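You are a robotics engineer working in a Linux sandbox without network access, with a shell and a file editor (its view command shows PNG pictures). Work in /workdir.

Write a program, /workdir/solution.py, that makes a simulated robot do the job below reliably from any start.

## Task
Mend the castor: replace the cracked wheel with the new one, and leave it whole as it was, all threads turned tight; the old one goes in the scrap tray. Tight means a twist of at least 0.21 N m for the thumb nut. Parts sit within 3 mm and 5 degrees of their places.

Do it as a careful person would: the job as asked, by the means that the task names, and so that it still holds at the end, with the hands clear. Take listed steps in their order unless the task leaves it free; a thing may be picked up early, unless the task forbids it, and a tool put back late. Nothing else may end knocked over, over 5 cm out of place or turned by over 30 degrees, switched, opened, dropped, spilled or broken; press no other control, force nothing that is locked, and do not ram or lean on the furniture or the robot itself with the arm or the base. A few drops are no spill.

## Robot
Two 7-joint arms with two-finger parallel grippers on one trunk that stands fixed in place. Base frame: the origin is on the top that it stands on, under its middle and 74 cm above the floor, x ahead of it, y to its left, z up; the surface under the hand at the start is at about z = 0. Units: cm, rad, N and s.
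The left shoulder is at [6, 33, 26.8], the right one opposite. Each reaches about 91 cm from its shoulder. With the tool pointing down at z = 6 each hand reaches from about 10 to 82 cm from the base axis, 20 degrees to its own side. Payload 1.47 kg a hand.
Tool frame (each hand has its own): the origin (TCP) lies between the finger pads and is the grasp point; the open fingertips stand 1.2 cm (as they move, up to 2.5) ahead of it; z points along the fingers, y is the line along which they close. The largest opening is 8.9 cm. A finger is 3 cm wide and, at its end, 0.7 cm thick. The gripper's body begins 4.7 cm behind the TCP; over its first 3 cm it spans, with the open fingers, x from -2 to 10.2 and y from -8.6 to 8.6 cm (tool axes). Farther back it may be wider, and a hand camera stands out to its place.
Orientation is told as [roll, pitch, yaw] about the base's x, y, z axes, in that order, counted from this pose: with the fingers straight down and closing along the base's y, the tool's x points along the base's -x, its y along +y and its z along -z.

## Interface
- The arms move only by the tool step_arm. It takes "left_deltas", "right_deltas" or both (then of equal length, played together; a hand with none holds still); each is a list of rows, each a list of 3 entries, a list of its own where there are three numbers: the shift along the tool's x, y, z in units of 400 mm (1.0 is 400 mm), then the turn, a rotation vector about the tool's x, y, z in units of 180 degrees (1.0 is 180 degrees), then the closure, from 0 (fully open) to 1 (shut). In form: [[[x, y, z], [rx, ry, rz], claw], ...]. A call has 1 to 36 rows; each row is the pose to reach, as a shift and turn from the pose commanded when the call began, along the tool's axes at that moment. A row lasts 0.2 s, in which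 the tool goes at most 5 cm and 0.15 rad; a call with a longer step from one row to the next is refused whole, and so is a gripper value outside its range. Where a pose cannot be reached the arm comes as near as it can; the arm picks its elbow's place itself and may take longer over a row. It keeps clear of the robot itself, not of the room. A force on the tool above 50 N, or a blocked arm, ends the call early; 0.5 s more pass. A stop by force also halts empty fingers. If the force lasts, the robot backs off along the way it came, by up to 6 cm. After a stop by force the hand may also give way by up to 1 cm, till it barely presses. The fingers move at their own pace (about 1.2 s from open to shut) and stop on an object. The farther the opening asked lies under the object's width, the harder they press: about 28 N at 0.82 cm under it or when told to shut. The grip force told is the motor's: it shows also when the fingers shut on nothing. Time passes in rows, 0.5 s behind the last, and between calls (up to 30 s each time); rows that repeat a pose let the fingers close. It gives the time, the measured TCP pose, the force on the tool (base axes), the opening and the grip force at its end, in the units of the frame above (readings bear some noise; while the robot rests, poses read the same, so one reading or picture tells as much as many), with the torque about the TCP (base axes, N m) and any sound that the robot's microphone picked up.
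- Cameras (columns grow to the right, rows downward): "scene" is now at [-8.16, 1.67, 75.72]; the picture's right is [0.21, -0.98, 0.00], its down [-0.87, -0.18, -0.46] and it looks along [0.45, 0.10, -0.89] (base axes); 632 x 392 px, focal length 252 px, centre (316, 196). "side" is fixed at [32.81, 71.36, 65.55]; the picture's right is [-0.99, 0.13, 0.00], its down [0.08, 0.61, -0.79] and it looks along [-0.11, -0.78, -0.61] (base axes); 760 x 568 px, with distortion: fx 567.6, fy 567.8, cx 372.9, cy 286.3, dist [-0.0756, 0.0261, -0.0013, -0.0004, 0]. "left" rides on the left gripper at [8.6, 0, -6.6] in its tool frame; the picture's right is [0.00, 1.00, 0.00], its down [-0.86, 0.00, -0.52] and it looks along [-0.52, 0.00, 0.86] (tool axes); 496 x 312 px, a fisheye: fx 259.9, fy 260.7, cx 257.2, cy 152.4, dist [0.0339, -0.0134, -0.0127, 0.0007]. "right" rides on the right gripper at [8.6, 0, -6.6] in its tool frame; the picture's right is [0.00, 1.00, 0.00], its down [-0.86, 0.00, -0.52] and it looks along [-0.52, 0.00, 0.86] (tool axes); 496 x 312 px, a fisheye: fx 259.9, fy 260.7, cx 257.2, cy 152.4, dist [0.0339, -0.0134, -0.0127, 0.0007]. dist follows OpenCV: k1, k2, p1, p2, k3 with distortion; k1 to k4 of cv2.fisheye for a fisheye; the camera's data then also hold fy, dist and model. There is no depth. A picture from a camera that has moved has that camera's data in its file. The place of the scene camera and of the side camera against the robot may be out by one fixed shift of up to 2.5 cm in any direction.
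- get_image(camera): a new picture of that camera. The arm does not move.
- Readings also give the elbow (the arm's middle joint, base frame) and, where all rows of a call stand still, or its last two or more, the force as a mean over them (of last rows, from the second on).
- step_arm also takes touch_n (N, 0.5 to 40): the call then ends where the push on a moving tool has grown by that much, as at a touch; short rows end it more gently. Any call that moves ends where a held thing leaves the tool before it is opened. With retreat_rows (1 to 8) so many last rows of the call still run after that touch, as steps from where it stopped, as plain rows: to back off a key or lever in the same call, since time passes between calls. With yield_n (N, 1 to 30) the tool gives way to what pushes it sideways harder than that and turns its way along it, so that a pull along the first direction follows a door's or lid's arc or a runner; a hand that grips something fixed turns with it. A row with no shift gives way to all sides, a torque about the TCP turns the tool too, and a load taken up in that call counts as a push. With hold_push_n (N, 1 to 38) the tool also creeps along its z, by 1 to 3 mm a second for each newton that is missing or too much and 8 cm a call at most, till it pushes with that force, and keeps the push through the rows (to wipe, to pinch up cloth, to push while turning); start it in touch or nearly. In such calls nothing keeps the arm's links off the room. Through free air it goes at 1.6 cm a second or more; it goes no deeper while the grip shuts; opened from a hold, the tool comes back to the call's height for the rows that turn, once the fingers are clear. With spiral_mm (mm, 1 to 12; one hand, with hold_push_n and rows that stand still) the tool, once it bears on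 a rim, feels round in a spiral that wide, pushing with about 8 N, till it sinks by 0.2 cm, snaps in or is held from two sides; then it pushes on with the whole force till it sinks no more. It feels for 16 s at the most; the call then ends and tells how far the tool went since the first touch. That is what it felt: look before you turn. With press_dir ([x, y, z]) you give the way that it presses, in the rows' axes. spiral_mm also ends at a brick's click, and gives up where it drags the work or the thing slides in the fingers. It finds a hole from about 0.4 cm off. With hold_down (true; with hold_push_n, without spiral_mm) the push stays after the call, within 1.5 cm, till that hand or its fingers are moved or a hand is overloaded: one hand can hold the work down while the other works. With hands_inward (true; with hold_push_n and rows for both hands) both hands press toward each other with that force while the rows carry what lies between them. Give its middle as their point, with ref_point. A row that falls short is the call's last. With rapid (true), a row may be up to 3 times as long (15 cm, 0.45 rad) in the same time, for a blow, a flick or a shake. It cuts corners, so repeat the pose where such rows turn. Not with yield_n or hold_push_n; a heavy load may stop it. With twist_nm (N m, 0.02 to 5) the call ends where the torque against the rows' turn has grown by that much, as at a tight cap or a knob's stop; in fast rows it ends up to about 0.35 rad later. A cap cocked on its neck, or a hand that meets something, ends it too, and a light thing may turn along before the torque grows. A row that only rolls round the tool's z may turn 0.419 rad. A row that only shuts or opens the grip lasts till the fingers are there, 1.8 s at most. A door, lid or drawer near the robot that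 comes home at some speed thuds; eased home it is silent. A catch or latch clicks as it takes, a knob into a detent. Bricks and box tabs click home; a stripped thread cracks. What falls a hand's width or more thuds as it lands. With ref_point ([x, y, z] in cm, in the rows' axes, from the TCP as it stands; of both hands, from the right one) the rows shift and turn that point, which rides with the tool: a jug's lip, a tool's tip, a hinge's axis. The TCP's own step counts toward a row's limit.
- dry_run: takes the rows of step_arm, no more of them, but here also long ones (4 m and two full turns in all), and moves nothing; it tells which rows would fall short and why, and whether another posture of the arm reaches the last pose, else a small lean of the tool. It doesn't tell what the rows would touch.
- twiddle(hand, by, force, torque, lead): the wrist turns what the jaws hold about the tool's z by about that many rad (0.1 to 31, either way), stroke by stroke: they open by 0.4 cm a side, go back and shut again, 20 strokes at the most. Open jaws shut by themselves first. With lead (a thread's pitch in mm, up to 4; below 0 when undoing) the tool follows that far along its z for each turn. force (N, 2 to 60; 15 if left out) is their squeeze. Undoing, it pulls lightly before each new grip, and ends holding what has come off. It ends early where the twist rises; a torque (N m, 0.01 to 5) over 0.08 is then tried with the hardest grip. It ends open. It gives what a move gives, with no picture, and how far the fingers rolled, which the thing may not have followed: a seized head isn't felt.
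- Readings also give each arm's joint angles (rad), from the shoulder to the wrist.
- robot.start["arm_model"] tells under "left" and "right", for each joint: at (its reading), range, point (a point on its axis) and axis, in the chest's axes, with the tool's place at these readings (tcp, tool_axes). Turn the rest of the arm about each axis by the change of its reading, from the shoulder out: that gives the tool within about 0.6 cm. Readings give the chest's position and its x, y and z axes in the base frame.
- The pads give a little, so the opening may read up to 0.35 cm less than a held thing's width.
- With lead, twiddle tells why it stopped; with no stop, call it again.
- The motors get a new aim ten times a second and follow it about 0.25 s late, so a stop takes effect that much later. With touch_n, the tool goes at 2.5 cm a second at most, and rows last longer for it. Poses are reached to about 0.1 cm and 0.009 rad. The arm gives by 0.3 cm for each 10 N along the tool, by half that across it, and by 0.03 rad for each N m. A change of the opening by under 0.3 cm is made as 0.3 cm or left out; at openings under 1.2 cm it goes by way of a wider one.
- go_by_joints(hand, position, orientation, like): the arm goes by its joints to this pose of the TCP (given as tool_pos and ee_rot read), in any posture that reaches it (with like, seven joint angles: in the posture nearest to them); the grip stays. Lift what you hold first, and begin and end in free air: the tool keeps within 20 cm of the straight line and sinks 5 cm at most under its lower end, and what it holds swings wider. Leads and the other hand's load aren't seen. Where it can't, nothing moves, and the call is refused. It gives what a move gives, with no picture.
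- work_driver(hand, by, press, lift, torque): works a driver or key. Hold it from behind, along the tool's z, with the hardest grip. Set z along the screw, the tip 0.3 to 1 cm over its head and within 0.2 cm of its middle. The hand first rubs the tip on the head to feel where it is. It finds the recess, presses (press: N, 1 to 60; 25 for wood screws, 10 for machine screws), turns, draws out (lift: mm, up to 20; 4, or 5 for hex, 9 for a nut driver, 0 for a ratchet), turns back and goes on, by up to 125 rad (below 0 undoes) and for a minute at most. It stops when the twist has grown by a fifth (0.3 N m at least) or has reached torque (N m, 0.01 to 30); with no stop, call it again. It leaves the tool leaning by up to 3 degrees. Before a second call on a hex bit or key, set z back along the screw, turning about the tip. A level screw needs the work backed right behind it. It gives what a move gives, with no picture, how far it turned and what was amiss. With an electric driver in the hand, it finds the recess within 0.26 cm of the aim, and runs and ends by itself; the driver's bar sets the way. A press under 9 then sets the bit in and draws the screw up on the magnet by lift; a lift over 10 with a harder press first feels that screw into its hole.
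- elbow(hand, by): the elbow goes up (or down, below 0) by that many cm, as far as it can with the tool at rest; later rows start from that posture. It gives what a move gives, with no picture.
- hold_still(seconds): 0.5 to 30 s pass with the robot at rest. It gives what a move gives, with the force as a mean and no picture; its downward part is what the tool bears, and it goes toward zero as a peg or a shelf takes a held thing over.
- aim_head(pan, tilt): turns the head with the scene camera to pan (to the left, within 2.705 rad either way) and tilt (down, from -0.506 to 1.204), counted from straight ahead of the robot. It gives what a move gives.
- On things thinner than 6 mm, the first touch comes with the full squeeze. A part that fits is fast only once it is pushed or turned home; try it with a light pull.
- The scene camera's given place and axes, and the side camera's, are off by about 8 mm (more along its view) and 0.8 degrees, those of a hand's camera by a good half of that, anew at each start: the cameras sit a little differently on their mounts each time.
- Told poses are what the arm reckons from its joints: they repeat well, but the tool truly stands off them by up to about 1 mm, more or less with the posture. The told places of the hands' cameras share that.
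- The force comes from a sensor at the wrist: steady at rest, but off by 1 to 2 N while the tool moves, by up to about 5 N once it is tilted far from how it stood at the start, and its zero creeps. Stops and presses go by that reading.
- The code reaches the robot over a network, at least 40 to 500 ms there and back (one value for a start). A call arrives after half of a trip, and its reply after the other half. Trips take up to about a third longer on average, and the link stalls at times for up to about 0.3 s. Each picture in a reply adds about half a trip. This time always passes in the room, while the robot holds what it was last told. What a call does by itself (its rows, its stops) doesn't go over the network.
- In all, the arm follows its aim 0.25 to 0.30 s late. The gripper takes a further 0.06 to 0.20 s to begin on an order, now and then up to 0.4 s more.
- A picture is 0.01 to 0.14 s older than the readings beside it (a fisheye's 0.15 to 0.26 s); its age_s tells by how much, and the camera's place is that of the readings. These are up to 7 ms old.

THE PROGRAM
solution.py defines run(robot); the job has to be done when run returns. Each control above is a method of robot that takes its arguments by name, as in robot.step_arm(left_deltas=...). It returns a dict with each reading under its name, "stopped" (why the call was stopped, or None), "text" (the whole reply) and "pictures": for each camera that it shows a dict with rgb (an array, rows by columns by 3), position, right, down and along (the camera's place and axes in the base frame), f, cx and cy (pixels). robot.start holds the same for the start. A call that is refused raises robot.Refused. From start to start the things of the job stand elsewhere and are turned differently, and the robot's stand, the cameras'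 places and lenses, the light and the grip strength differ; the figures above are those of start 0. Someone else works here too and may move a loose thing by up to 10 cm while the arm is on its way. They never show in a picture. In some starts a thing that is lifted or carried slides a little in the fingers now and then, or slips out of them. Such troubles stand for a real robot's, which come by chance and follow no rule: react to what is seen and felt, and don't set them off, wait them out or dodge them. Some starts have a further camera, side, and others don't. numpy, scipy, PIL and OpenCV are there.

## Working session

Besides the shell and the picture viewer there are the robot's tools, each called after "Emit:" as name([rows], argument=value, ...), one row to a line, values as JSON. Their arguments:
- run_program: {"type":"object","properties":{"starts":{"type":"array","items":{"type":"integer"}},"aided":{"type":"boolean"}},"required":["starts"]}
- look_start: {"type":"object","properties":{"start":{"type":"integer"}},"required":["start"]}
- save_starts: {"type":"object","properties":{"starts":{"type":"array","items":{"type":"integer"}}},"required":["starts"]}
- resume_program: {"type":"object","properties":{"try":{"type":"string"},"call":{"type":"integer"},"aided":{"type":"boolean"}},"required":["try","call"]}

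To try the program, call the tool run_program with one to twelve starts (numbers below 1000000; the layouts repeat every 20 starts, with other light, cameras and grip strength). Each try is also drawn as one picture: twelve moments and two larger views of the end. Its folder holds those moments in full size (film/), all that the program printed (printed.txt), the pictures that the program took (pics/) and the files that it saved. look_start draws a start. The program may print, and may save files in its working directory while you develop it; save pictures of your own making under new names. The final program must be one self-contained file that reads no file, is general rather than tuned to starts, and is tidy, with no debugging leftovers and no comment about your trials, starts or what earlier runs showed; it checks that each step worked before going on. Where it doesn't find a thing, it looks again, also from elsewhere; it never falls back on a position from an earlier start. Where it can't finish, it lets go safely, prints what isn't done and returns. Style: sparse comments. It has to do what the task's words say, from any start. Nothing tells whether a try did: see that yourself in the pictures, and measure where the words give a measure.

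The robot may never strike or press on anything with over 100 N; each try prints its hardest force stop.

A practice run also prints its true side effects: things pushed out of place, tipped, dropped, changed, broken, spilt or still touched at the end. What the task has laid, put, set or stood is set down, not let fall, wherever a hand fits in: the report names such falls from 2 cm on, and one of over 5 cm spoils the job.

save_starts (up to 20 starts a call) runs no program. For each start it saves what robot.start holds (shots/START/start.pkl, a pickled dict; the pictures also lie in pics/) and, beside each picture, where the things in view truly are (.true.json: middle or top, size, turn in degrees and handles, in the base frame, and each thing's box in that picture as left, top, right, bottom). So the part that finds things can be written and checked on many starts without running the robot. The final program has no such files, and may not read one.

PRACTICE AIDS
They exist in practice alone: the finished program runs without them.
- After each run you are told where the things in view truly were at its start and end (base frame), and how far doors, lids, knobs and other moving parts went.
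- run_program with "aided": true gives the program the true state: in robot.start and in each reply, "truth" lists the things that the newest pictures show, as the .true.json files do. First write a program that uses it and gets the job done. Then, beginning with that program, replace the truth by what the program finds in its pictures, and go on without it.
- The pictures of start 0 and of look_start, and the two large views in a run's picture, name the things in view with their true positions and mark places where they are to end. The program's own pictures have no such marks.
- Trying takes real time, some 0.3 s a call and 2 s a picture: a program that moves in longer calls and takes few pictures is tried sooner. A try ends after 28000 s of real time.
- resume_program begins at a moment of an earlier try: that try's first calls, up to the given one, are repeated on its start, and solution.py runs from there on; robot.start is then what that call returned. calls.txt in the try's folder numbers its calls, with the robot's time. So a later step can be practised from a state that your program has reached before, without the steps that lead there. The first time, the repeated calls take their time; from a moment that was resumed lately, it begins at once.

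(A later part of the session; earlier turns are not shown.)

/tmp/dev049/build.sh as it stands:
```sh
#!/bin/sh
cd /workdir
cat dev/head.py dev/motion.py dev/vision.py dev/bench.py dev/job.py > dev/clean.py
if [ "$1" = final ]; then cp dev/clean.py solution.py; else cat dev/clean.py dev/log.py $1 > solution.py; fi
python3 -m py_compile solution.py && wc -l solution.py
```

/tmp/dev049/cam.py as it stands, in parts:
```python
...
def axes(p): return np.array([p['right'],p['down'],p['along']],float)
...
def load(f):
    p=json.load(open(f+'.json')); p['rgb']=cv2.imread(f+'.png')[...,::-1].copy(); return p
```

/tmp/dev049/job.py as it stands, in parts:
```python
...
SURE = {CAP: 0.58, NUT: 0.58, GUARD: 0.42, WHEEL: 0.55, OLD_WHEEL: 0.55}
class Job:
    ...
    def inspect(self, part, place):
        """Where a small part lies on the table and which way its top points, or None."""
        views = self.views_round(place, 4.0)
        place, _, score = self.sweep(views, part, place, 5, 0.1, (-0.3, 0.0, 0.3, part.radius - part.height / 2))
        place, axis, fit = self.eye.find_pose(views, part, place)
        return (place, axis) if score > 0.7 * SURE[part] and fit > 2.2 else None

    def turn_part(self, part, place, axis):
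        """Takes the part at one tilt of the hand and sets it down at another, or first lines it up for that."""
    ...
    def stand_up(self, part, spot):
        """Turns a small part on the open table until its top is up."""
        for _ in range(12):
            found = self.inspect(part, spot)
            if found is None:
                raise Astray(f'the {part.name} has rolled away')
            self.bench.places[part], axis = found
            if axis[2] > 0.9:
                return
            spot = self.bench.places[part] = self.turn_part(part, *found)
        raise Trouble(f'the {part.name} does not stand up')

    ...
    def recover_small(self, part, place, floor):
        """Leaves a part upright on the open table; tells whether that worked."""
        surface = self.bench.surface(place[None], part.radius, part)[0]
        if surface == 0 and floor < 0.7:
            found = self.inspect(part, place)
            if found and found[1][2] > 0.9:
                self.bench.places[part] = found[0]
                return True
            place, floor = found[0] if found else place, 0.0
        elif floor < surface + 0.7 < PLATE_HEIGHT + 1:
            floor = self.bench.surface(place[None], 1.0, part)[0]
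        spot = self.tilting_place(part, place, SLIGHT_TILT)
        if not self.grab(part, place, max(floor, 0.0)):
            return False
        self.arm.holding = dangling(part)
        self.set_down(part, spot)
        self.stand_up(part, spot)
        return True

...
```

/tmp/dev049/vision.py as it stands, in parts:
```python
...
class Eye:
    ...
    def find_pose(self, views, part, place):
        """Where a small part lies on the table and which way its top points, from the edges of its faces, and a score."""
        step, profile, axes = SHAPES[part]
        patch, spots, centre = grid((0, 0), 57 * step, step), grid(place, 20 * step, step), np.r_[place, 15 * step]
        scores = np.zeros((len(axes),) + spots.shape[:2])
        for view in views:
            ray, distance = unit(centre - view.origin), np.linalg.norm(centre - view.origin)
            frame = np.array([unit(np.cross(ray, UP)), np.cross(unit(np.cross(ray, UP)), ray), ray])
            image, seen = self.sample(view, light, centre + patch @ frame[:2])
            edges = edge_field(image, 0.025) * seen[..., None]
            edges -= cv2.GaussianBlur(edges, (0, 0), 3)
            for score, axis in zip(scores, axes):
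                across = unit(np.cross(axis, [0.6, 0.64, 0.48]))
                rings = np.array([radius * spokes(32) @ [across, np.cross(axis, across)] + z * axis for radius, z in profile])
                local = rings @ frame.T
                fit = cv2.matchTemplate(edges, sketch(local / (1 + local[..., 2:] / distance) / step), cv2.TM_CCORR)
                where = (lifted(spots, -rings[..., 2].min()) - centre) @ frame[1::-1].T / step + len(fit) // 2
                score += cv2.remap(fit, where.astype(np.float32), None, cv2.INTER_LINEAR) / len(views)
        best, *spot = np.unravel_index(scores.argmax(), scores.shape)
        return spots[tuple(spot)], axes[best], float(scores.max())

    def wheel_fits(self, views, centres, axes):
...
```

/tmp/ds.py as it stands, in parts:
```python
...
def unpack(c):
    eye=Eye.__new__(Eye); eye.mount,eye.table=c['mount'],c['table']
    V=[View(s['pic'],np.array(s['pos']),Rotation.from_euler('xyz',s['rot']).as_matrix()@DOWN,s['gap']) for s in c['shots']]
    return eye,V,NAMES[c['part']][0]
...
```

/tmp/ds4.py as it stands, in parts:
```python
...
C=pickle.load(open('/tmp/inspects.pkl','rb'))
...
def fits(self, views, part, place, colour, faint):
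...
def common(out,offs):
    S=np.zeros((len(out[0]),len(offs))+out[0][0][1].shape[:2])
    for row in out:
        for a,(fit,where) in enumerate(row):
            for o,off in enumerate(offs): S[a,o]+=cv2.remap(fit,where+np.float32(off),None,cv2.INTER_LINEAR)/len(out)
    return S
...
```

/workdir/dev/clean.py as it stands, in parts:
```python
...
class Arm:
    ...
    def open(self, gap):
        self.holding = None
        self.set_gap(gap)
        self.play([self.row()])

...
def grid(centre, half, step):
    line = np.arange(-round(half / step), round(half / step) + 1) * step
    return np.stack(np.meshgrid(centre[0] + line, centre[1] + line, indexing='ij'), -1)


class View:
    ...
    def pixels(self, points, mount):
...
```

```bash
cd /workdir; cat > /tmp/ds5.py <<'E'
import sys; argv=sys.argv; sys.argv=argv[:1]
exec(open('/tmp/ds4.py').read())
offs=grid((0,0),6,1).reshape(-1,2)
R=[]
for k,c in enumerate(C):
    eye,V,part=unpack(c); out,spots,axes=fits(eye,V,part,c['seen'],light,0.025); S=common(out,offs)
    flat=S.reshape(len(axes),len(offs),-1)
    R.append(dict(best=flat.max(-1),spot=spots.reshape(-1,2)[flat.argmax(-1)],axes=axes,axis=c['axis'],run=c['run'],part=c['part'],score=c['score'],truth=c['truth'],n=len(V)))
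pickle.dump((offs,R),open('/tmp/offs.pkl','wb'))
E
time python3 /tmp/ds5.py
cat > /tmp/ds6.py <<'E'
import pickle,numpy as np
offs,R=pickle.load(open('/tmp/offs.pkl','rb'))
def ev(name,mask,pen=0.0,show=True):
    bad=[];fits=[];none=[];errs=[]
    for k,r in enumerate(R):
        B=np.where(mask[None],r['best']-pen*np.linalg.norm(offs,axis=1)[None],-9); a,o=np.unravel_index(B.argmax(),B.shape); ax=r['axes'][a]; fit=B.max()
        if r['axis'] is None: none.append((k,round(fit,2),round(r['score'],2))); continue
        t=np.array(r['axis'],float); t/=np.linalg.norm(t); d=ax@t
        if r['part']=='guard': d=abs(d)
        if d<0.9: bad.append((k,r['run'],r['part'],round(fit,1),np.round(ax,1).tolist(),np.round(t,1).tolist()))
        else: fits.append(fit)
    print(name,'bad',len(bad),'fits pct',np.round(np.percentile(fits,[0,2,5,25,50]),2),'none',none)
    if show:
        for b in bad: print('   ',b)
a,b=offs.T
ev('none',(a==0)&(b==0))
ev('vert',(abs(a)<=4)&(b==0))
ev('2',(abs(a)<=2)&(abs(b)<=2))
ev('3',(abs(a)<=3)&(abs(b)<=3))
ev('4',(abs(a)<=4)&(abs(b)<=4))
ev('4x2',(abs(a)<=4)&(abs(b)<=2))
ev('6',(abs(a)<=6)&(abs(b)<=6))
import collections
print(collections.Counter(tuple(offs[r['best'].max(0).argmax()]) for r in R).most_common())
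E
python3 /tmp/ds6.py
```

```text
none bad 20 fits pct [2.08 3.05 3.53 5.14 6.06] none [(118, np.float64(0.93), 0.7), (125, np.float64(0.41), 0.0), (146, np.float64(0.26), 0.04)]
    (115, '031_start17', 'cap', np.float64(3.7), [-0.0, -0.0, -1.0], [0.0, 0.0, 1.0])
    (116, '031_start17', 'cap', np.float64(4.1), [-0.0, -0.0, -1.0], [0.0, 0.0, 1.0])
    (117, '031_start17', 'cap', np.float64(4.2), [-0.0, -0.0, -1.0], [0.0, 0.0, 1.0])
    (190, '040_start81', 'cap', np.float64(2.6), [-0.0, -0.0, -1.0], [0.0, 0.0, 1.0])
    (211, '054_start279', 'cap', np.float64(2.2), [0.7, -0.7, 0.0], [0.0, 0.0, 1.0])
    (212, '054_start279', 'cap', np.float64(2.2), [0.5, 0.5, -0.7], [0.0, 0.0, 1.0])
    (213, '054_start279', 'cap', np.float64(2.2), [0.5, -0.5, -0.7], [0.0, 0.0, 1.0])
    (214, '054_start279', 'cap', np.float64(2.4), [0.5, 0.5, -0.7], [0.0, 0.0, 1.0])
    (215, '054_start279', 'cap', np.float64(2.1), [0.5, -0.5, -0.7], [0.0, 0.0, 1.0])
    (216, '054_start279', 'cap', np.float64(2.1), [0.5, 0.5, -0.7], [0.0, 0.0, 1.0])
    (217, '054_start279', 'cap', np.float64(2.2), [0.5, 0.5, -0.7], [0.0, 0.0, 1.0])
    (218, '054_start279', 'cap', np.float64(2.3), [-0.7, 0.7, 0.0], [0.0, 0.0, 1.0])
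    (220, '054_start279', 'cap', np.float64(2.4), [-0.7, 0.7, 0.0], [-1.0, 0.3, 0.0])
    (222, '054_start279', 'cap', np.float64(1.9), [0.7, -0.2, -0.7], [0.0, 0.0, 1.0])
    (223, '054_start279', 'cap', np.float64(2.1), [0.2, 0.7, -0.7], [0.0, 0.0, 1.0])
    (224, '054_start279', 'cap', np.float64(2.4), [-0.0, -0.0, -1.0], [0.0, 0.0, 1.0])
    (225, '054_start279', 'cap', np.float64(2.0), [-0.0, -0.0, -1.0], [0.0, 0.0, 1.0])
    (227, '054_start279', 'cap', np.float64(2.2), [0.2, 0.7, -0.7], [0.0, 0.0, 1.0])
    (228, '054_start279', 'cap', np.float64(2.4), [-0.0, -0.0, -1.0], [0.0, 0.0, 1.0])
    (229, '054_start279', 'cap', np.float64(2.0), [0.2, 0.7, -0.7], [0.0, 0.0, 1.0])
vert bad 5 fits pct [2.24 3.72 3.96 5.81 6.78] none [(118, np.float64(0.97), 0.7), (125, np.float64(0.61), 0.0), (146, np.float64(0.28), 0.04)]
    (117, '031_start17', 'cap', np.float64(4.2), [-0.0, -0.0, -1.0], [0.0, 0.0, 1.0])
    (174, '039_start69', 'nut', np.float64(4.6), [0.0, 0.0, 1.0], [-0.0, -0.0, -1.0])
    (180, '039_start75', 'nut', np.float64(5.1), [0.0, 0.0, 1.0], [-0.0, -0.0, -1.0])
    (190, '040_start81', 'cap', np.float64(3.6), [-0.0, -0.0, -1.0], [0.0, 0.0, 1.0])
    (220, '054_start279', 'cap', np.float64(4.2), [-0.7, 0.7, 0.0], [-1.0, 0.3, 0.0])
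2 bad 4 fits pct [2.33 3.69 3.96 5.72 6.69] none [(118, np.float64(1.09), 0.7), (125, np.float64(0.63), 0.0), (146, np.float64(0.31), 0.04)]
    (117, '031_start17', 'cap', np.float64(4.2), [-0.0, -0.0, -1.0], [0.0, 0.0, 1.0])
    (174, '039_start69', 'nut', np.float64(4.6), [0.0, 0.0, 1.0], [-0.0, -0.0, -1.0])
    (180, '039_start75', 'nut', np.float64(5.1), [0.0, 0.0, 1.0], [-0.0, -0.0, -1.0])
    (220, '054_start279', 'cap', np.float64(4.7), [-0.7, 0.7, 0.0], [-1.0, 0.3, 0.0])
3 bad 4 fits pct [2.33 3.69 3.96 5.93 6.8 ] none [(118, np.float64(1.09), 0.7), (125, np.float64(0.68), 0.0), (146, np.float64(0.33), 0.04)]
    (117, '031_start17', 'cap', np.float64(4.2), [-0.0, -0.0, -1.0], [0.0, 0.0, 1.0])
    (174, '039_start69', 'nut', np.float64(4.6), [0.0, 0.0, 1.0], [-0.0, -0.0, -1.0])
    (180, '039_start75', 'nut', np.float64(5.1), [0.0, 0.0, 1.0], [-0.0, -0.0, -1.0])
    (220, '054_start279', 'cap', np.float64(4.7), [-0.7, 0.7, 0.0], [-1.0, 0.3, 0.0])
4 bad 4 fits pct [2.33 3.69 3.96 5.93 6.8 ] none [(118, np.float64(1.11), 0.7), (125, np.float64(0.68), 0.0), (146, np.float64(0.34), 0.04)]
    (117, '031_start17', 'cap', np.float64(4.2), [-0.0, -0.0, -1.0], [0.0, 0.0, 1.0])
    (174, '039_start69', 'nut', np.float64(4.6), [0.0, 0.0, 1.0], [-0.0, -0.0, -1.0])
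    (180, '039_start75', 'nut', np.float64(5.1), [0.0, 0.0, 1.0], [-0.0, -0.0, -1.0])
    (220, '054_start279', 'cap', np.float64(4.7), [-0.7, 0.7, 0.0], [-1.0, 0.3, 0.0])
4x2 bad 4 fits pct [2.33 3.69 3.96 5.93 6.8 ] none [(118, np.float64(1.09), 0.7), (125, np.float64(0.68), 0.0), (146, np.float64(0.31), 0.04)]
    (117, '031_start17', 'cap', np.float64(4.2), [-0.0, -0.0, -1.0], [0.0, 0.0, 1.0])
    (174, '039_start69', 'nut', np.float64(4.6), [0.0, 0.0, 1.0], [-0.0, -0.0, -1.0])
    (180, '039_start75', 'nut', np.float64(5.1), [0.0, 0.0, 1.0], [-0.0, -0.0, -1.0])
    (220, '054_start279', 'cap', np.float64(4.7), [-0.7, 0.7, 0.0], [-1.0, 0.3, 0.0])
6 bad 4 fits pct [2.33 3.69 3.96 5.93 6.8 ] none [(118, np.float64(1.24), 0.7), (125, np.float64(0.68), 0.0), (146, np.float64(0.36), 0.04)]
    (117, '031_start17', 'cap', np.float64(4.2), [-0.0, -0.0, -1.0], [0.0, 0.0, 1.0])
    (174, '039_start69', 'nut', np.float64(4.6), [0.0, 0.0, 1.0], [-0.0, -0.0, -1.0])
    (180, '039_start75', 'nut', np.float64(5.1), [0.0, 0.0, 1.0], [-0.0, -0.0, -1.0])
    (220, '054_start279', 'cap', np.float64(4.7), [-0.7, 0.7, 0.0], [-1.0, 0.3, 0.0])
[((np.int64(1), np.int64(0)), 78), ((np.int64(0), np.int64(0)), 53), ((np.int64(-1), np.int64(0)), 17), ((np.int64(0), np.int64(1)), 16), ((np.int64(3), np.int64(0)), 16), ((np.int64(2), np.int64(0)), 15), ((np.int64(0), np.int64(-1)), 8), ((np.int64(1), np.int64(-1)), 7), ((np.int64(1), np.int64(1)), 5), ((np.int64(-1), np.int64(1)), 4), ((np.int64(-1), np.int64(-1)), 3), ((np.int64(2), np.int64(1)), 2), ((np.int64(0), np.int64(-3)), 1), ((np.int64(6), np.int64(4)), 1), ((np.int64(3), np.int64(2)), 1), ((np.int64(5), np.int64(-3)), 1), ((np.int64(-2), np.int64(-1)), 1), ((np.int64(-2), np.int64(0)), 1), ((np.int64(0), np.int64(2)), 1)]
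real	3m44.972s
user	3m40.673s
sys	0m3.186s
```

```bash
cd /workdir; cat > /tmp/ds7.py <<'E'
import sys; argv=sys.argv; sys.argv=argv[:1]
exec(open('/tmp/ds4.py').read())
offs,R=pickle.load(open('/tmp/offs.pkl','rb'))
rows=[]
for k in map(int,argv[1:]):
    c=C[k]; eye,V,part=unpack(c); r=R[k]
    print(k,c['run'],c['truth'],c['old'], len(V))
    for a in (0,1):
        print('  axis',r['axes'][a],[round(float(r['best'][a][(offs[:,0]==o)&(offs[:,1]==0)][0]),1) for o in range(-6,7)])
    ims=[]
    for v in V[:4]:
        p=v.pixels(np.r_[c['seen'],0.8],eye.mount); x,y=int(p[0]),int(p[1])
        im=cv2.copyMakeBorder(v.picture['rgb'],60,60,60,60,cv2.BORDER_CONSTANT)[y+10:y+110,x+10:x+110]
        ims.append(cv2.resize(im,None,fx=3,fy=3,interpolation=cv2.INTER_CUBIC))
    while len(ims)<4: ims.append(ims[0]*0)
    rows.append(np.hstack(ims))
cv2.imwrite('/tmp/m.png',np.vstack(rows)[...,::-1])
E
python3 /tmp/ds7.py 173 174 175 180 181
```

```text
173 039_start68 None (array([52.28, 28.97]), array([0., 0., 1.]), 4.836294770240784) 4
  axis [0. 0. 1.] [2.9, 2.9, 2.5, 2.1, 1.7, 2.8, 4.8, 6.3, 5.7, 3.8, 1.9, 1.8, 2.1]
  axis [-0. -0. -1.] [1.8, 3.4, 4.2, 3.7, 2.4, 1.5, 1.7, 1.8, 1.8, 1.8, 1.6, 1.1, 0.9]
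174 039_start69 None (array([49.29,  3.94]), array([-0., -0., -1.]), 4.298909842967987) 4
  axis [0. 0. 1.] [2.1, 2.8, 3.8, 4.5, 4.6, 4.4, 4.0, 3.5, 2.6, 1.5, 1.2, 1.6, 1.8]
  axis [-0. -0. -1.] [2.0, 1.9, 2.1, 2.6, 3.5, 4.2, 4.3, 3.9, 3.2, 2.3, 1.2, 1.7, 1.8]
175 039_start69 None (array([52.07, 10.94]), array([-0., -0., -1.]), 3.7333428263664246) 4
  axis [0. 0. 1.] [2.0, 2.8, 2.8, 1.9, 2.1, 2.3, 2.2, 3.0, 3.4, 3.0, 2.0, 1.5, 1.6]
  axis [-0. -0. -1.] [2.6, 2.8, 2.8, 3.0, 2.9, 2.9, 3.7, 5.9, 6.9, 5.9, 3.0, 2.5, 3.1]
180 039_start75 None (array([ 38.94, -15.36]), array([-0., -0., -1.]), 4.805163502693176) 4
  axis [0. 0. 1.] [2.3, 3.3, 4.1, 4.6, 5.1, 5.0, 4.5, 3.9, 3.0, 1.8, 1.2, 1.5, 1.7]
  axis [-0. -0. -1.] [1.9, 1.6, 2.1, 2.9, 3.7, 4.3, 4.8, 4.7, 4.3, 3.6, 2.5, 1.5, 1.9]
181 039_start75 None (array([46.05, 28.98]), array([-0., -0., -1.]), 7.03827691078186) 4
  axis [0. 0. 1.] [3.3, 3.8, 2.9, 1.8, 2.2, 2.0, 1.7, 1.9, 2.0, 2.1, 2.0, 1.5, 1.1]
  axis [-0. -0. -1.] [2.6, 2.9, 3.6, 3.4, 2.4, 3.8, 7.0, 9.1, 8.0, 4.1, 2.6, 3.4, 3.3]
```

View /tmp/m.png

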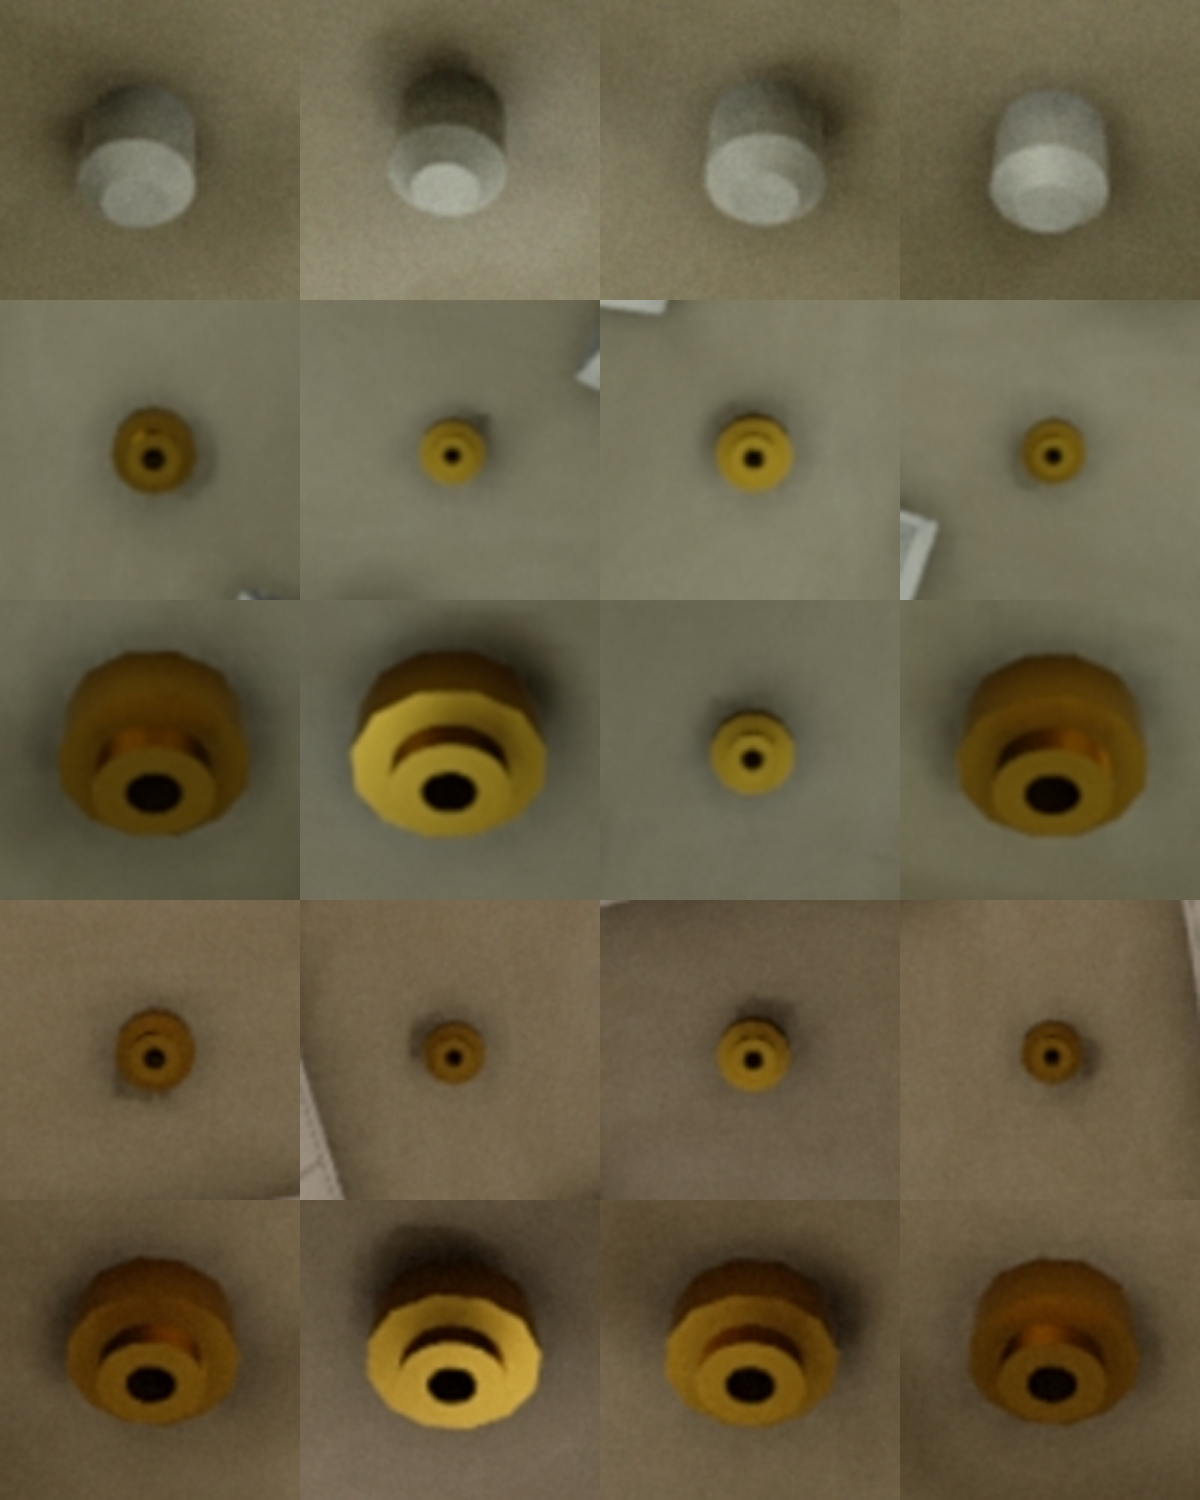

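```bash
cd /workdir; cat > /tmp/ds8.py <<'E'
import pickle,numpy as np
offs,R=pickle.load(open('/tmp/offs.pkl','rb'))
C=pickle.load(open('/tmp/inspects.pkl','rb'))
a,b=offs.T
mask=(abs(a)<=3)&(abs(b)<=3)
out=[]
for k,r in enumerate(R):
    B=r['best'][:,mask].max(1); i=B.argmax(); ax=r['axes']
    d=ax@ax[i]
    if r['part']=='guard': d=abs(d)
    other=B[d<0.6].max()
    z=[round(s['pos'][2]) for s in C[k]['shots']]
    out.append((round(B[i]-other,2),k,r['run'],r['part'],round(B[i],1),np.round(ax[i],1).tolist(),None if r['axis'] is None else np.round(r['axis'],1).tolist(),z))
for o in sorted(out)[:60]: print(*o)
print('UP only')
for o in [o for o in sorted(out) if o[5][2]==1][:25]: print(*o)
print('far'); 
for o in out:
    if np.median(o[-1])>7: print(*o)
E
python3 /tmp/ds8.py
```

```text
0.01 116 031_start17 cap 4.1 [0.0, 0.0, 1.0] [0.0, 0.0, 1.0] [30, 30, 30, 30]
0.01 146 034_start61 cap 0.3 [-0.7, 0.0, -0.7] None [6, 4, 6, 7]
0.05 117 031_start17 cap 4.2 [-0.0, -0.0, -1.0] [0.0, 0.0, 1.0] [30, 30, 30, 30]
0.07 125 031_start9 nut 0.7 [-0.6, 0.4, 0.7] None [6, 6, 6, 4]
0.09 118 031_start17 cap 1.1 [0.5, -0.5, -0.7] None [4, 4, 4]
0.12 190 040_start81 cap 3.7 [0.0, 0.0, 1.0] [0.0, 0.0, 1.0] [25, 25, 4]
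0.21 115 031_start17 cap 3.9 [0.0, 0.0, 1.0] [0.0, 0.0, 1.0] [30, 30, 30, 30]
0.28 174 039_start69 nut 4.6 [0.0, 0.0, 1.0] [-0.0, -0.0, -1.0] [21, 30, 25, 30]
0.32 180 039_start75 nut 5.1 [0.0, 0.0, 1.0] [-0.0, -0.0, -1.0] [21, 30, 25, 30]
0.5 191 040_start81 cap 2.3 [1.0, 0.3, 0.0] [1.0, 0.3, 0.0] [21, 28, 4, 4, 4, 4]
0.51 199 048_start222 cap 4.5 [0.0, 0.0, 1.0] [0.0, 0.0, 1.0] [25, 25, 25, 4]
0.62 214 054_start279 cap 5.4 [0.0, 0.0, 1.0] [0.0, 0.0, 1.0] [4, 22, 4, 4]
0.71 216 054_start279 cap 5.3 [0.0, 0.0, 1.0] [0.0, 0.0, 1.0] [4, 22, 4, 4]
0.87 212 054_start279 cap 5.7 [0.0, 0.0, 1.0] [0.0, 0.0, 1.0] [4, 22, 4, 4]
0.9 217 054_start279 cap 5.6 [0.0, 0.0, 1.0] [0.0, 0.0, 1.0] [4, 22, 4, 4]
0.91 140 033_start51 cap 3.5 [-0.5, 0.9, 0.0] [-0.5, 0.9, 0.0] [11, 16, 22, 16]
1.05 4 020_start1 cap 3.3 [-0.3, -1.0, 0.0] [-0.3, -1.0, 0.0] [5, 6, 25, 8]
1.06 211 054_start279 cap 5.3 [0.0, 0.0, 1.0] [0.0, 0.0, 1.0] [4, 22, 4, 4]
1.29 40 024_start14 nut 4.1 [-0.5, 0.9, 0.0] [-0.5, 0.9, 0.0] [4, 4, 4, 4]
1.37 221 054_start279 cap 5.8 [1.0, 0.0, 0.0] [1.0, 0.0, 0.0] [4, 4, 4, 4]
1.38 172 039_start68 cap 5.9 [1.0, 0.0, 0.0] [1.0, 0.0, 0.0] [4, 4, 4, 4]
1.4 1 020_start1 cap 4.3 [0.3, 1.0, 0.0] [0.3, 1.0, 0.0] [25, 5, 5]
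1.54 176 039_start69 nut 4.8 [-1.0, 0.3, 0.0] [-1.0, 0.3, 0.0] [4, 4, 4, 4]
1.57 37 024_start14 nut 4.3 [0.5, -0.9, 0.0] [0.5, -0.9, 0.0] [4, 4, 4, 4]
1.57 45 024_start18 cap 5.4 [0.9, -0.5, 0.0] [0.9, -0.5, 0.0] [4, 4, 4, 4]
1.58 38 024_start14 nut 4.3 [-0.3, 1.0, 0.0] [-0.3, 1.0, 0.0] [4, 4, 4, 4]
1.61 220 054_start279 cap 4.7 [-0.7, 0.7, 0.0] [-1.0, 0.3, 0.0] [4, 22, 4, 4]
1.62 48 024_start18 cap 5.2 [0.3, 1.0, 0.0] [0.3, 1.0, 0.0] [4, 7, 4, 7]
1.64 122 031_start4 cap 6.0 [0.0, 0.0, 1.0] [0.0, 0.0, 1.0] [9, 11, 4, 11]
1.65 209 054_start258 cap 5.7 [1.0, -0.3, 0.0] [1.0, -0.3, 0.0] [4, 4, 4, 4]
1.66 18 020_start2 cap 4.5 [0.5, 0.9, 0.0] [0.5, 0.9, 0.0] [26, 5, 5]
1.72 73 024_start7 cap 5.6 [0.0, 0.0, 1.0] [0.0, 0.0, 1.0] [4, 4, 4, 4]
1.75 60 024_start2 cap 5.3 [-0.9, 0.5, 0.0] [-0.9, 0.5, 0.0] [4, 7, 4, 7]
1.8 207 054_start258 cap 6.2 [-0.3, -1.0, 0.0] [-0.3, -1.0, 0.0] [4, 4, 4, 4]
1.87 213 054_start279 cap 6.6 [0.0, 0.0, 1.0] [0.0, 0.0, 1.0] [4, 4, 4, 4]
1.88 127 031_start9 nut 3.6 [0.0, 0.0, 1.0] [0.0, 0.0, 1.0] [30, 30, 30, 30]
1.88 142 033_start51 cap 6.3 [0.9, -0.5, 0.0] [0.9, -0.5, 0.0] [4, 4, 4, 4]
1.88 149 034_start61 cap 4.9 [0.0, 1.0, 0.0] [0.0, 1.0, 0.0] [4, 4, 4, 4]
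1.91 44 024_start18 cap 5.5 [-1.0, 0.0, 0.0] [-1.0, 0.0, 0.0] [5, 4, 5, 4]
1.93 27 020_start5 cap 5.4 [0.3, 1.0, 0.0] [0.5, 0.9, 0.0] [5, 5, 6]
1.93 49 024_start18 cap 6.3 [1.0, -0.3, 0.0] [1.0, -0.3, 0.0] [4, 4, 4, 4]
1.99 130 031_start9 nut 3.7 [0.0, 0.0, 1.0] [0.0, 0.0, 1.0] [30, 30, 30, 30]
1.99 165 038_start201 cap 5.4 [0.3, 1.0, 0.0] [0.3, 1.0, 0.0] [6, 4, 6, 6]
2.0 34 024_start14 cap 6.5 [1.0, 0.3, 0.0] [1.0, 0.3, 0.0] [4, 4, 4]
2.0 62 024_start2 cap 7.0 [0.0, 0.0, 1.0] [0.0, 0.0, 1.0] [4, 7, 4, 7]
2.02 128 031_start9 nut 3.7 [0.0, 0.0, 1.0] [0.0, 0.0, 1.0] [30, 30, 30, 30]
2.03 171 039_start68 cap 5.2 [-0.9, 0.5, 0.0] [-0.9, 0.5, 0.0] [4, 4, 4, 4]
2.05 126 031_start9 nut 4.0 [0.0, 0.0, 1.0] [0.0, 0.0, 1.0] [30, 30, 30, 30]
2.06 13 020_start12 cap 5.7 [-0.5, -0.9, 0.0] [-0.3, -1.0, 0.0] [5, 5, 5]
2.06 129 031_start9 nut 3.9 [0.0, 0.0, 1.0] [0.0, 0.0, 1.0] [30, 30, 30, 30]
2.07 57 024_start18 nut 5.4 [1.0, 0.3, 0.0] [1.0, 0.3, 0.0] [4, 4, 4, 4]
2.08 131 031_start9 nut 3.8 [0.0, 0.0, 1.0] [0.0, 0.0, 1.0] [30, 30, 30, 30]
2.08 208 054_start258 cap 6.1 [-0.3, -1.0, 0.0] [-0.3, -1.0, 0.0] [4, 4, 4, 4]
2.1 183 039_start75 nut 6.2 [-1.0, -0.3, 0.0] [-1.0, -0.3, 0.0] [4, 4, 4, 4]
2.12 133 031_start9 nut 4.0 [0.0, 0.0, 1.0] [0.0, 0.0, 1.0] [30, 30, 30, 30]
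2.14 132 031_start9 nut 3.9 [0.0, 0.0, 1.0] [0.0, 0.0, 1.0] [30, 30, 30, 30]
2.14 150 034_start61 cap 5.8 [0.3, -1.0, 0.0] [0.3, -1.0, 0.0] [4, 4, 4, 4]
2.16 66 024_start2 nut 5.7 [-1.0, 0.0, 0.0] [-1.0, 0.0, 0.0] [4, 4, 4, 4]
2.16 166 038_start201 cap 4.7 [0.0, 1.0, 0.0] [0.0, 1.0, 0.0] [4, 4, 4, 4]
2.17 167 038_start201 cap 6.2 [0.3, -1.0, 0.0] [0.3, -1.0, 0.0] [4, 4, 4, 4]
UP only
0.01 116 031_start17 cap 4.1 [0.0, 0.0, 1.0] [0.0, 0.0, 1.0] [30, 30, 30, 30]
0.12 190 040_start81 cap 3.7 [0.0, 0.0, 1.0] [0.0, 0.0, 1.0] [25, 25, 4]
0.21 115 031_start17 cap 3.9 [0.0, 0.0, 1.0] [0.0, 0.0, 1.0] [30, 30, 30, 30]
0.28 174 039_start69 nut 4.6 [0.0, 0.0, 1.0] [-0.0, -0.0, -1.0] [21, 30, 25, 30]
0.32 180 039_start75 nut 5.1 [0.0, 0.0, 1.0] [-0.0, -0.0, -1.0] [21, 30, 25, 30]
0.51 199 048_start222 cap 4.5 [0.0, 0.0, 1.0] [0.0, 0.0, 1.0] [25, 25, 25, 4]
0.62 214 054_start279 cap 5.4 [0.0, 0.0, 1.0] [0.0, 0.0, 1.0] [4, 22, 4, 4]
0.71 216 054_start279 cap 5.3 [0.0, 0.0, 1.0] [0.0, 0.0, 1.0] [4, 22, 4, 4]
0.87 212 054_start279 cap 5.7 [0.0, 0.0, 1.0] [0.0, 0.0, 1.0] [4, 22, 4, 4]
0.9 217 054_start279 cap 5.6 [0.0, 0.0, 1.0] [0.0, 0.0, 1.0] [4, 22, 4, 4]
1.06 211 054_start279 cap 5.3 [0.0, 0.0, 1.0] [0.0, 0.0, 1.0] [4, 22, 4, 4]
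1.64 122 031_start4 cap 6.0 [0.0, 0.0, 1.0] [0.0, 0.0, 1.0] [9, 11, 4, 11]
1.72 73 024_start7 cap 5.6 [0.0, 0.0, 1.0] [0.0, 0.0, 1.0] [4, 4, 4, 4]
1.87 213 054_start279 cap 6.6 [0.0, 0.0, 1.0] [0.0, 0.0, 1.0] [4, 4, 4, 4]
1.88 127 031_start9 nut 3.6 [0.0, 0.0, 1.0] [0.0, 0.0, 1.0] [30, 30, 30, 30]
1.99 130 031_start9 nut 3.7 [0.0, 0.0, 1.0] [0.0, 0.0, 1.0] [30, 30, 30, 30]
2.0 62 024_start2 cap 7.0 [0.0, 0.0, 1.0] [0.0, 0.0, 1.0] [4, 7, 4, 7]
2.02 128 031_start9 nut 3.7 [0.0, 0.0, 1.0] [0.0, 0.0, 1.0] [30, 30, 30, 30]
2.05 126 031_start9 nut 4.0 [0.0, 0.0, 1.0] [0.0, 0.0, 1.0] [30, 30, 30, 30]
2.06 129 031_start9 nut 3.9 [0.0, 0.0, 1.0] [0.0, 0.0, 1.0] [30, 30, 30, 30]
2.08 131 031_start9 nut 3.8 [0.0, 0.0, 1.0] [0.0, 0.0, 1.0] [30, 30, 30, 30]
2.12 133 031_start9 nut 4.0 [0.0, 0.0, 1.0] [0.0, 0.0, 1.0] [30, 30, 30, 30]
2.14 132 031_start9 nut 3.9 [0.0, 0.0, 1.0] [0.0, 0.0, 1.0] [30, 30, 30, 30]
2.25 71 024_start7 cap 6.7 [0.0, 0.0, 1.0] [0.0, 0.0, 1.0] [4, 4, 4, 4]
2.32 201 048_start227 cap 6.3 [0.0, 0.0, 1.0] [0.0, 0.0, 1.0] [4, 4, 4, 4]
far
4.03 79 026_start9 nut 8.4 [-0.0, -0.0, -1.0] [-0.0, -0.0, -1.0] [4, 11, 11, 10]
2.51 90 027_start28 nut 5.0 [0.0, 0.0, 1.0] [0.0, 0.0, 1.0] [30, 21, 30, 25]
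5.81 95 030_start0 guard 7.4 [0.0, 0.0, 1.0] [0.0, 0.0, 1.0] [22, 10, 11, 10]
6.92 97 030_start11 guard 8.5 [0.0, 0.0, 1.0] [0.0, 0.0, 1.0] [25, 30, 25, 30]
7.45 98 030_start14 guard 8.9 [0.0, 0.0, 1.0] [0.0, 0.0, 1.0] [25, 30, 25, 30]
7.62 99 030_start17 guard 9.1 [0.0, 0.0, 1.0] [0.0, 0.0, 1.0] [30, 30, 30, 30]
3.83 100 030_start3 guard 5.5 [0.0, 0.0, 1.0] [0.0, 0.0, 1.0] [11, 22, 11, 11]
5.27 105 030_start7 guard 7.1 [0.0, 0.0, 1.0] [0.0, 0.0, 1.0] [11, 10, 10, 10]
6.39 106 030_start7 guard 8.1 [0.0, 0.0, 1.0] [0.0, 0.0, 1.0] [10, 25, 10, 25]
5.41 107 030_start8 guard 6.9 [0.0, 0.0, 1.0] [0.0, 0.0, 1.0] [4, 11, 8, 11]
4.99 110 031_start0 guard 6.7 [0.0, 0.0, 1.0] [0.0, 0.0, 1.0] [11, 11, 11, 11]
7.06 111 031_start12 guard 8.6 [0.0, 0.0, 1.0] [0.0, 0.0, 1.0] [21, 30, 25, 30]
7.43 114 031_start17 guard 9.1 [0.0, 0.0, 1.0] [0.0, 0.0, 1.0] [30, 30, 30, 30]
0.21 115 031_start17 cap 3.9 [0.0, 0.0, 1.0] [0.0, 0.0, 1.0] [30, 30, 30, 30]
0.01 116 031_start17 cap 4.1 [0.0, 0.0, 1.0] [0.0, 0.0, 1.0] [30, 30, 30, 30]
0.05 117 031_start17 cap 4.2 [-0.0, -0.0, -1.0] [0.0, 0.0, 1.0] [30, 30, 30, 30]
1.64 122 031_start4 cap 6.0 [0.0, 0.0, 1.0] [0.0, 0.0, 1.0] [9, 11, 4, 11]
5.18 124 031_start7 guard 6.8 [0.0, 0.0, 1.0] [0.0, 0.0, 1.0] [11, 11, 10, 11]
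2.05 126 031_start9 nut 4.0 [0.0, 0.0, 1.0] [0.0, 0.0, 1.0] [30, 30, 30, 30]
1.88 127 031_start9 nut 3.6 [0.0, 0.0, 1.0] [0.0, 0.0, 1.0] [30, 30, 30, 30]
2.02 128 031_start9 nut 3.7 [0.0, 0.0, 1.0] [0.0, 0.0, 1.0] [30, 30, 30, 30]
2.06 129 031_start9 nut 3.9 [0.0, 0.0, 1.0] [0.0, 0.0, 1.0] [30, 30, 30, 30]
1.99 130 031_start9 nut 3.7 [0.0, 0.0, 1.0] [0.0, 0.0, 1.0] [30, 30, 30, 30]
2.08 131 031_start9 nut 3.8 [0.0, 0.0, 1.0] [0.0, 0.0, 1.0] [30, 30, 30, 30]
2.14 132 031_start9 nut 3.9 [0.0, 0.0, 1.0] [0.0, 0.0, 1.0] [30, 30, 30, 30]
2.12 133 031_start9 nut 4.0 [0.0, 0.0, 1.0] [0.0, 0.0, 1.0] [30, 30, 30, 30]
6.85 134 032_start12 guard 8.5 [0.0, 0.0, 1.0] [0.0, 0.0, 1.0] [30, 30, 30, 30]
6.93 135 032_start15 guard 8.4 [0.0, 0.0, 1.0] [0.0, 0.0, 1.0] [30, 30, 30, 30]
7.41 136 032_start17 guard 9.0 [0.0, 0.0, 1.0] [0.0, 0.0, 1.0] [30, 25, 30, 21]
5.88 137 032_start3 guard 7.6 [0.0, 0.0, 1.0] [0.0, 0.0, 1.0] [25, 25, 25, 11]
6.62 139 032_start9 guard 8.4 [0.0, 0.0, 1.0] [0.0, 0.0, 1.0] [25, 30, 25, 30]
0.91 140 033_start51 cap 3.5 [-0.5, 0.9, 0.0] [-0.5, 0.9, 0.0] [11, 16, 22, 16]
4.51 145 034_start61 guard 6.8 [0.0, 0.0, 1.0] [0.0, 0.0, 1.0] [7, 10, 7, 11]
3.74 147 034_start61 cap 8.8 [-0.0, -0.0, -1.0] [-0.0, -0.0, -1.0] [11, 4, 11, 9]
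5.14 153 035_start1004 nut 8.0 [0.0, 0.0, 1.0] [0.0, 0.0, 1.0] [6, 4, 25, 25]
3.67 169 039_start65 nut 6.3 [0.0, 0.0, 1.0] [0.0, 0.0, 1.0] [11, 25, 25, 25]
0.28 174 039_start69 nut 4.6 [0.0, 0.0, 1.0] [-0.0, -0.0, -1.0] [21, 30, 25, 30]
0.32 180 039_start75 nut 5.1 [0.0, 0.0, 1.0] [-0.0, -0.0, -1.0] [21, 30, 25, 30]
5.67 188 040_start80 guard 7.4 [0.0, 0.0, 1.0] [0.0, 0.0, 1.0] [25, 10, 11, 11]
0.12 190 040_start81 cap 3.7 [0.0, 0.0, 1.0] [0.0, 0.0, 1.0] [25, 25, 4]
0.51 199 048_start222 cap 4.5 [0.0, 0.0, 1.0] [0.0, 0.0, 1.0] [25, 25, 25, 4]
```

```bash
cd /workdir; mkdir -p dev/old6; cp dev/{head,motion,vision,bench,job}.py dev/old6/; python3 - <<'E'
p='dev/vision.py'; s=open(p).read()
s=s.replace('''        """Where a small part lies on the table and which way its top points, from the edges of its faces, and a score."""
''','''        """Where a small part lies and which way its top points, from its edges; a score, and its lead over other ways."""
''')
s=s.replace('''        scores = np.zeros((len(axes),) + spots.shape[:2])
''','''        biases = grid((0, 0), 3, 1).reshape(-1, 1, 1, 2)  # of the camera's aim, the same in all views
        scores = np.zeros((len(axes), len(biases) * len(spots), len(spots)))
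''')
s=s.replace('''                score += cv2.remap(fit, where.astype(np.float32), None, cv2.INTER_LINEAR) / len(views)
        best, *spot = np.unravel_index(scores.argmax(), scores.shape)
        return spots[tuple(spot)], axes[best], float(scores.max())
''','''                score += cv2.remap(fit, np.vstack(where + biases).astype(np.float32), None, cv2.INTER_LINEAR) / len(views)
        best, row, column = np.unravel_index(scores.argmax(), scores.shape)
        lead = scores.max() - scores[axes @ axes[best] < 0.6].max()
        return spots[row % len(spots), column], axes[best], float(scores.max()), float(lead)
''')
open(p,'w').write(s)
p='dev/job.py'; s=open(p).read()
s=s.replace('''        """Where a small part lies on the table and which way its top points, or None."""
''','''        """Where a small part lies on the table, which way its top points and whether that is beyond doubt; or None."""
''')
s=s.replace('''        place, axis, fit = self.eye.find_pose(views, part, place)
        return (place, axis) if score > 0.7 * SURE[part] and fit > 2.2 else None
''','''        place, axis, fit, lead = self.eye.find_pose(views, part, place)
        return (place, axis, lead > 0.8) if score > 0.7 * SURE[part] and fit > 2.2 else None
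''')
s=s.replace('''            self.bench.places[part], axis = found
            if axis[2] > 0.9:
                return
            spot = self.bench.places[part] = self.turn_part(part, *found)
''','''            spot, axis, _ = found
            self.bench.places[part] = spot
            if axis[2] > 0.9:
                return
            spot = self.bench.places[part] = self.turn_part(part, spot, axis)
''')
s=s.replace('''            if found and found[1][2] > 0.9:
''','''            if found and found[1][2] > 0.9 and found[2]:
''')
open(p,'w').write(s)
E
diff dev/old6/job.py dev/job.py; diff dev/old6/vision.py dev/vision.py; grep -n "find_pose\|inspect" dev/log.py dev/job.py; cat dev/log.py; dev/build.sh
```

```text
295c295
<         """Where a small part lies on the table and which way its top points, or None."""
---
>         """Where a small part lies on the table, which way its top points and whether that is beyond doubt; or None."""
298,299c298,299
<         place, axis, fit = self.eye.find_pose(views, part, place)
<         return (place, axis) if score > 0.7 * SURE[part] and fit > 2.2 else None
---
>         place, axis, fit, lead = self.eye.find_pose(views, part, place)
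>         return (place, axis, lead > 0.8) if score > 0.7 * SURE[part] and fit > 2.2 else None
335c335,336
<             self.bench.places[part], axis = found
---
>             spot, axis, _ = found
>             self.bench.places[part] = spot
338c339
<             spot = self.bench.places[part] = self.turn_part(part, *found)
---
>             spot = self.bench.places[part] = self.turn_part(part, spot, axis)
374c375
<             if found and found[1][2] > 0.9:
---
>             if found and found[1][2] > 0.9 and found[2]:
154c154
<         """Where a small part lies on the table and which way its top points, from the edges of its faces, and a score."""
---
>         """Where a small part lies and which way its top points, from its edges; a score, and its lead over other ways."""
157c157,158
<         scores = np.zeros((len(axes),) + spots.shape[:2])
---
>         biases = grid((0, 0), 3, 1).reshape(-1, 1, 1, 2)  # of the camera's aim, the same in all views
>         scores = np.zeros((len(axes), len(biases) * len(spots), len(spots)))
170,172c171,174
<                 score += cv2.remap(fit, where.astype(np.float32), None, cv2.INTER_LINEAR) / len(views)
<         best, *spot = np.unravel_index(scores.argmax(), scores.shape)
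<         return spots[tuple(spot)], axes[best], float(scores.max())
---
>                 score += cv2.remap(fit, np.vstack(where + biases).astype(np.float32), None, cv2.INTER_LINEAR) / len(views)
>         best, row, column = np.unravel_index(scores.argmax(), scores.shape)
>         lead = scores.max() - scores[axes @ axes[best] < 0.6].max()
>         return spots[row % len(spots), column], axes[best], float(scores.max()), float(lead)
dev/job.py:294:    def inspect(self, part, place):
dev/job.py:298:        place, axis, fit, lead = self.eye.find_pose(views, part, place)
dev/job.py:332:            found = self.inspect(part, spot)
dev/job.py:374:            found = self.inspect(part, place)
dev/job.py:402:            if attempt % 3 == 2 and part not in WHEELS and not self.inspect(part, place):


import pickle, traceback
np.set_printoptions(precision=2, suppress=True, linewidth=200)
SHOTS, DEPTH, CALLS = [], [0], [0]
def NOTE(*a):
    with open('log.txt', 'a') as f: f.write(' '.join(str(x) for x in a) + '\n')
class Proxy:
    def __init__(self, robot): self._r = robot; self.start = robot.start; self.Refused = robot.Refused; self.T = {}; self.last = robot.start
    def __getattr__(self, name):
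        fn = getattr(self._r, name)
        def call(**kw):
            CALLS[0] += 1
            try: r = fn(**kw)
            except self.Refused as e: NOTE(f'  [{CALLS[0]}] REFUSED', name, e); raise
            tr = r.get('truth') or []
            ch = ''
            for t in tr:
                if 'centre' in t:
                    key = (t['centre'], t.get('tilt'))
                    if self.T.get(t['name']) != key: ch += f" T:{t['name']}{t['centre']}t{t.get('tilt')}y{t.get('yaw')}"
                    self.T[t['name']] = key
            if name == 'get_image':
                l = self.last
                SHOTS.append(dict(call=CALLS[0], pic={k: v for k, v in r['pictures']['left'].items() if k != 'rgb'}, truth=tr, pos=l['left_tool_pos'], rot=l['left_ee_rot'], gap=l['left_finger_gap']))
                pickle.dump(SHOTS, open('shots.pkl', 'wb')); NOTE(f'  [{CALLS[0]}] pic {len(SHOTS) - 1}', ch)
            elif name == 'dry_run': NOTE(f'  [{CALLS[0]}] dry', r['text'][:140].replace('\n', ' '))
            else:
                self.last = r
                extra = [l[:150] for l in r['text'].split('\n') if not l.startswith(('left_', 'right_', 'clock', 'chest', 'head pan', 'right joints allow', 'left joints allow', 'taken', 'truth'))]
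                rows = kw.get('left_deltas') or []; opts = {k: v for k, v in kw.items() if not k.endswith('deltas')}
                NOTE(f"  [{CALLS[0]}] t={r['clock']:.0f} n={len(rows)} p={r['left_tool_pos']} r={r['left_ee_rot']} F={r['left_contact_force']} Mz={r['left_moment'][2]} gap={r['left_finger_gap']} j7={r['left_joint angles'][6]} j3={r['left_joint angles'][2]} j5={r['left_joint angles'][4]} ez={r['left_elbow'][2]} {opts or ''} {' | '.join(extra)}{ch}")
            return r
        return call
def brief(v):
    if isinstance(v, Part): return v.name
    if isinstance(v, View): return 'view'
    if isinstance(v, (list, tuple)): return '(' + ','.join(brief(x) for x in v) + ')'
    if isinstance(v, float): return f'{v:.2f}'
    return getattr(v, '__name__', None) or str(v)
def trace(cls, names):
    for n in names:
        def wrap_(fn, n=n):
            def g(self, *a, **k):
                if cls is Job: NOTE('#' * (DEPTH[0] + 1), n, *[brief(x) for x in a])
                DEPTH[0] += 1
                try: v = fn(self, *a, **k)
                except Exception as e:
                    NOTE('!' * DEPTH[0], n, repr(e)); raise
                finally: DEPTH[0] -= 1
                if v is not None and n != 'survey': NOTE('=' * (DEPTH[0] + 1), n, *([brief(x) for x in a[1:2]] if cls is Eye else []), '->', brief(v))
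                return v
            return g
        setattr(cls, n, wrap_(getattr(cls, n)))
trace(Job, [n for n, f in vars(Job).items() if callable(f) and n not in ('__init__', 'travel', 'way_to', 'on_axle', 'reaches', 'choose', 'passable', 'best_way')])
trace(Eye, ['find_tray', 'calibrate'])
trace(Bench, ['free_spot'])
_run = run
def run(robot):
    try: _run(Proxy(robot))
    except Exception: NOTE(traceback.format_exc()); raise
1464 solution.py
```

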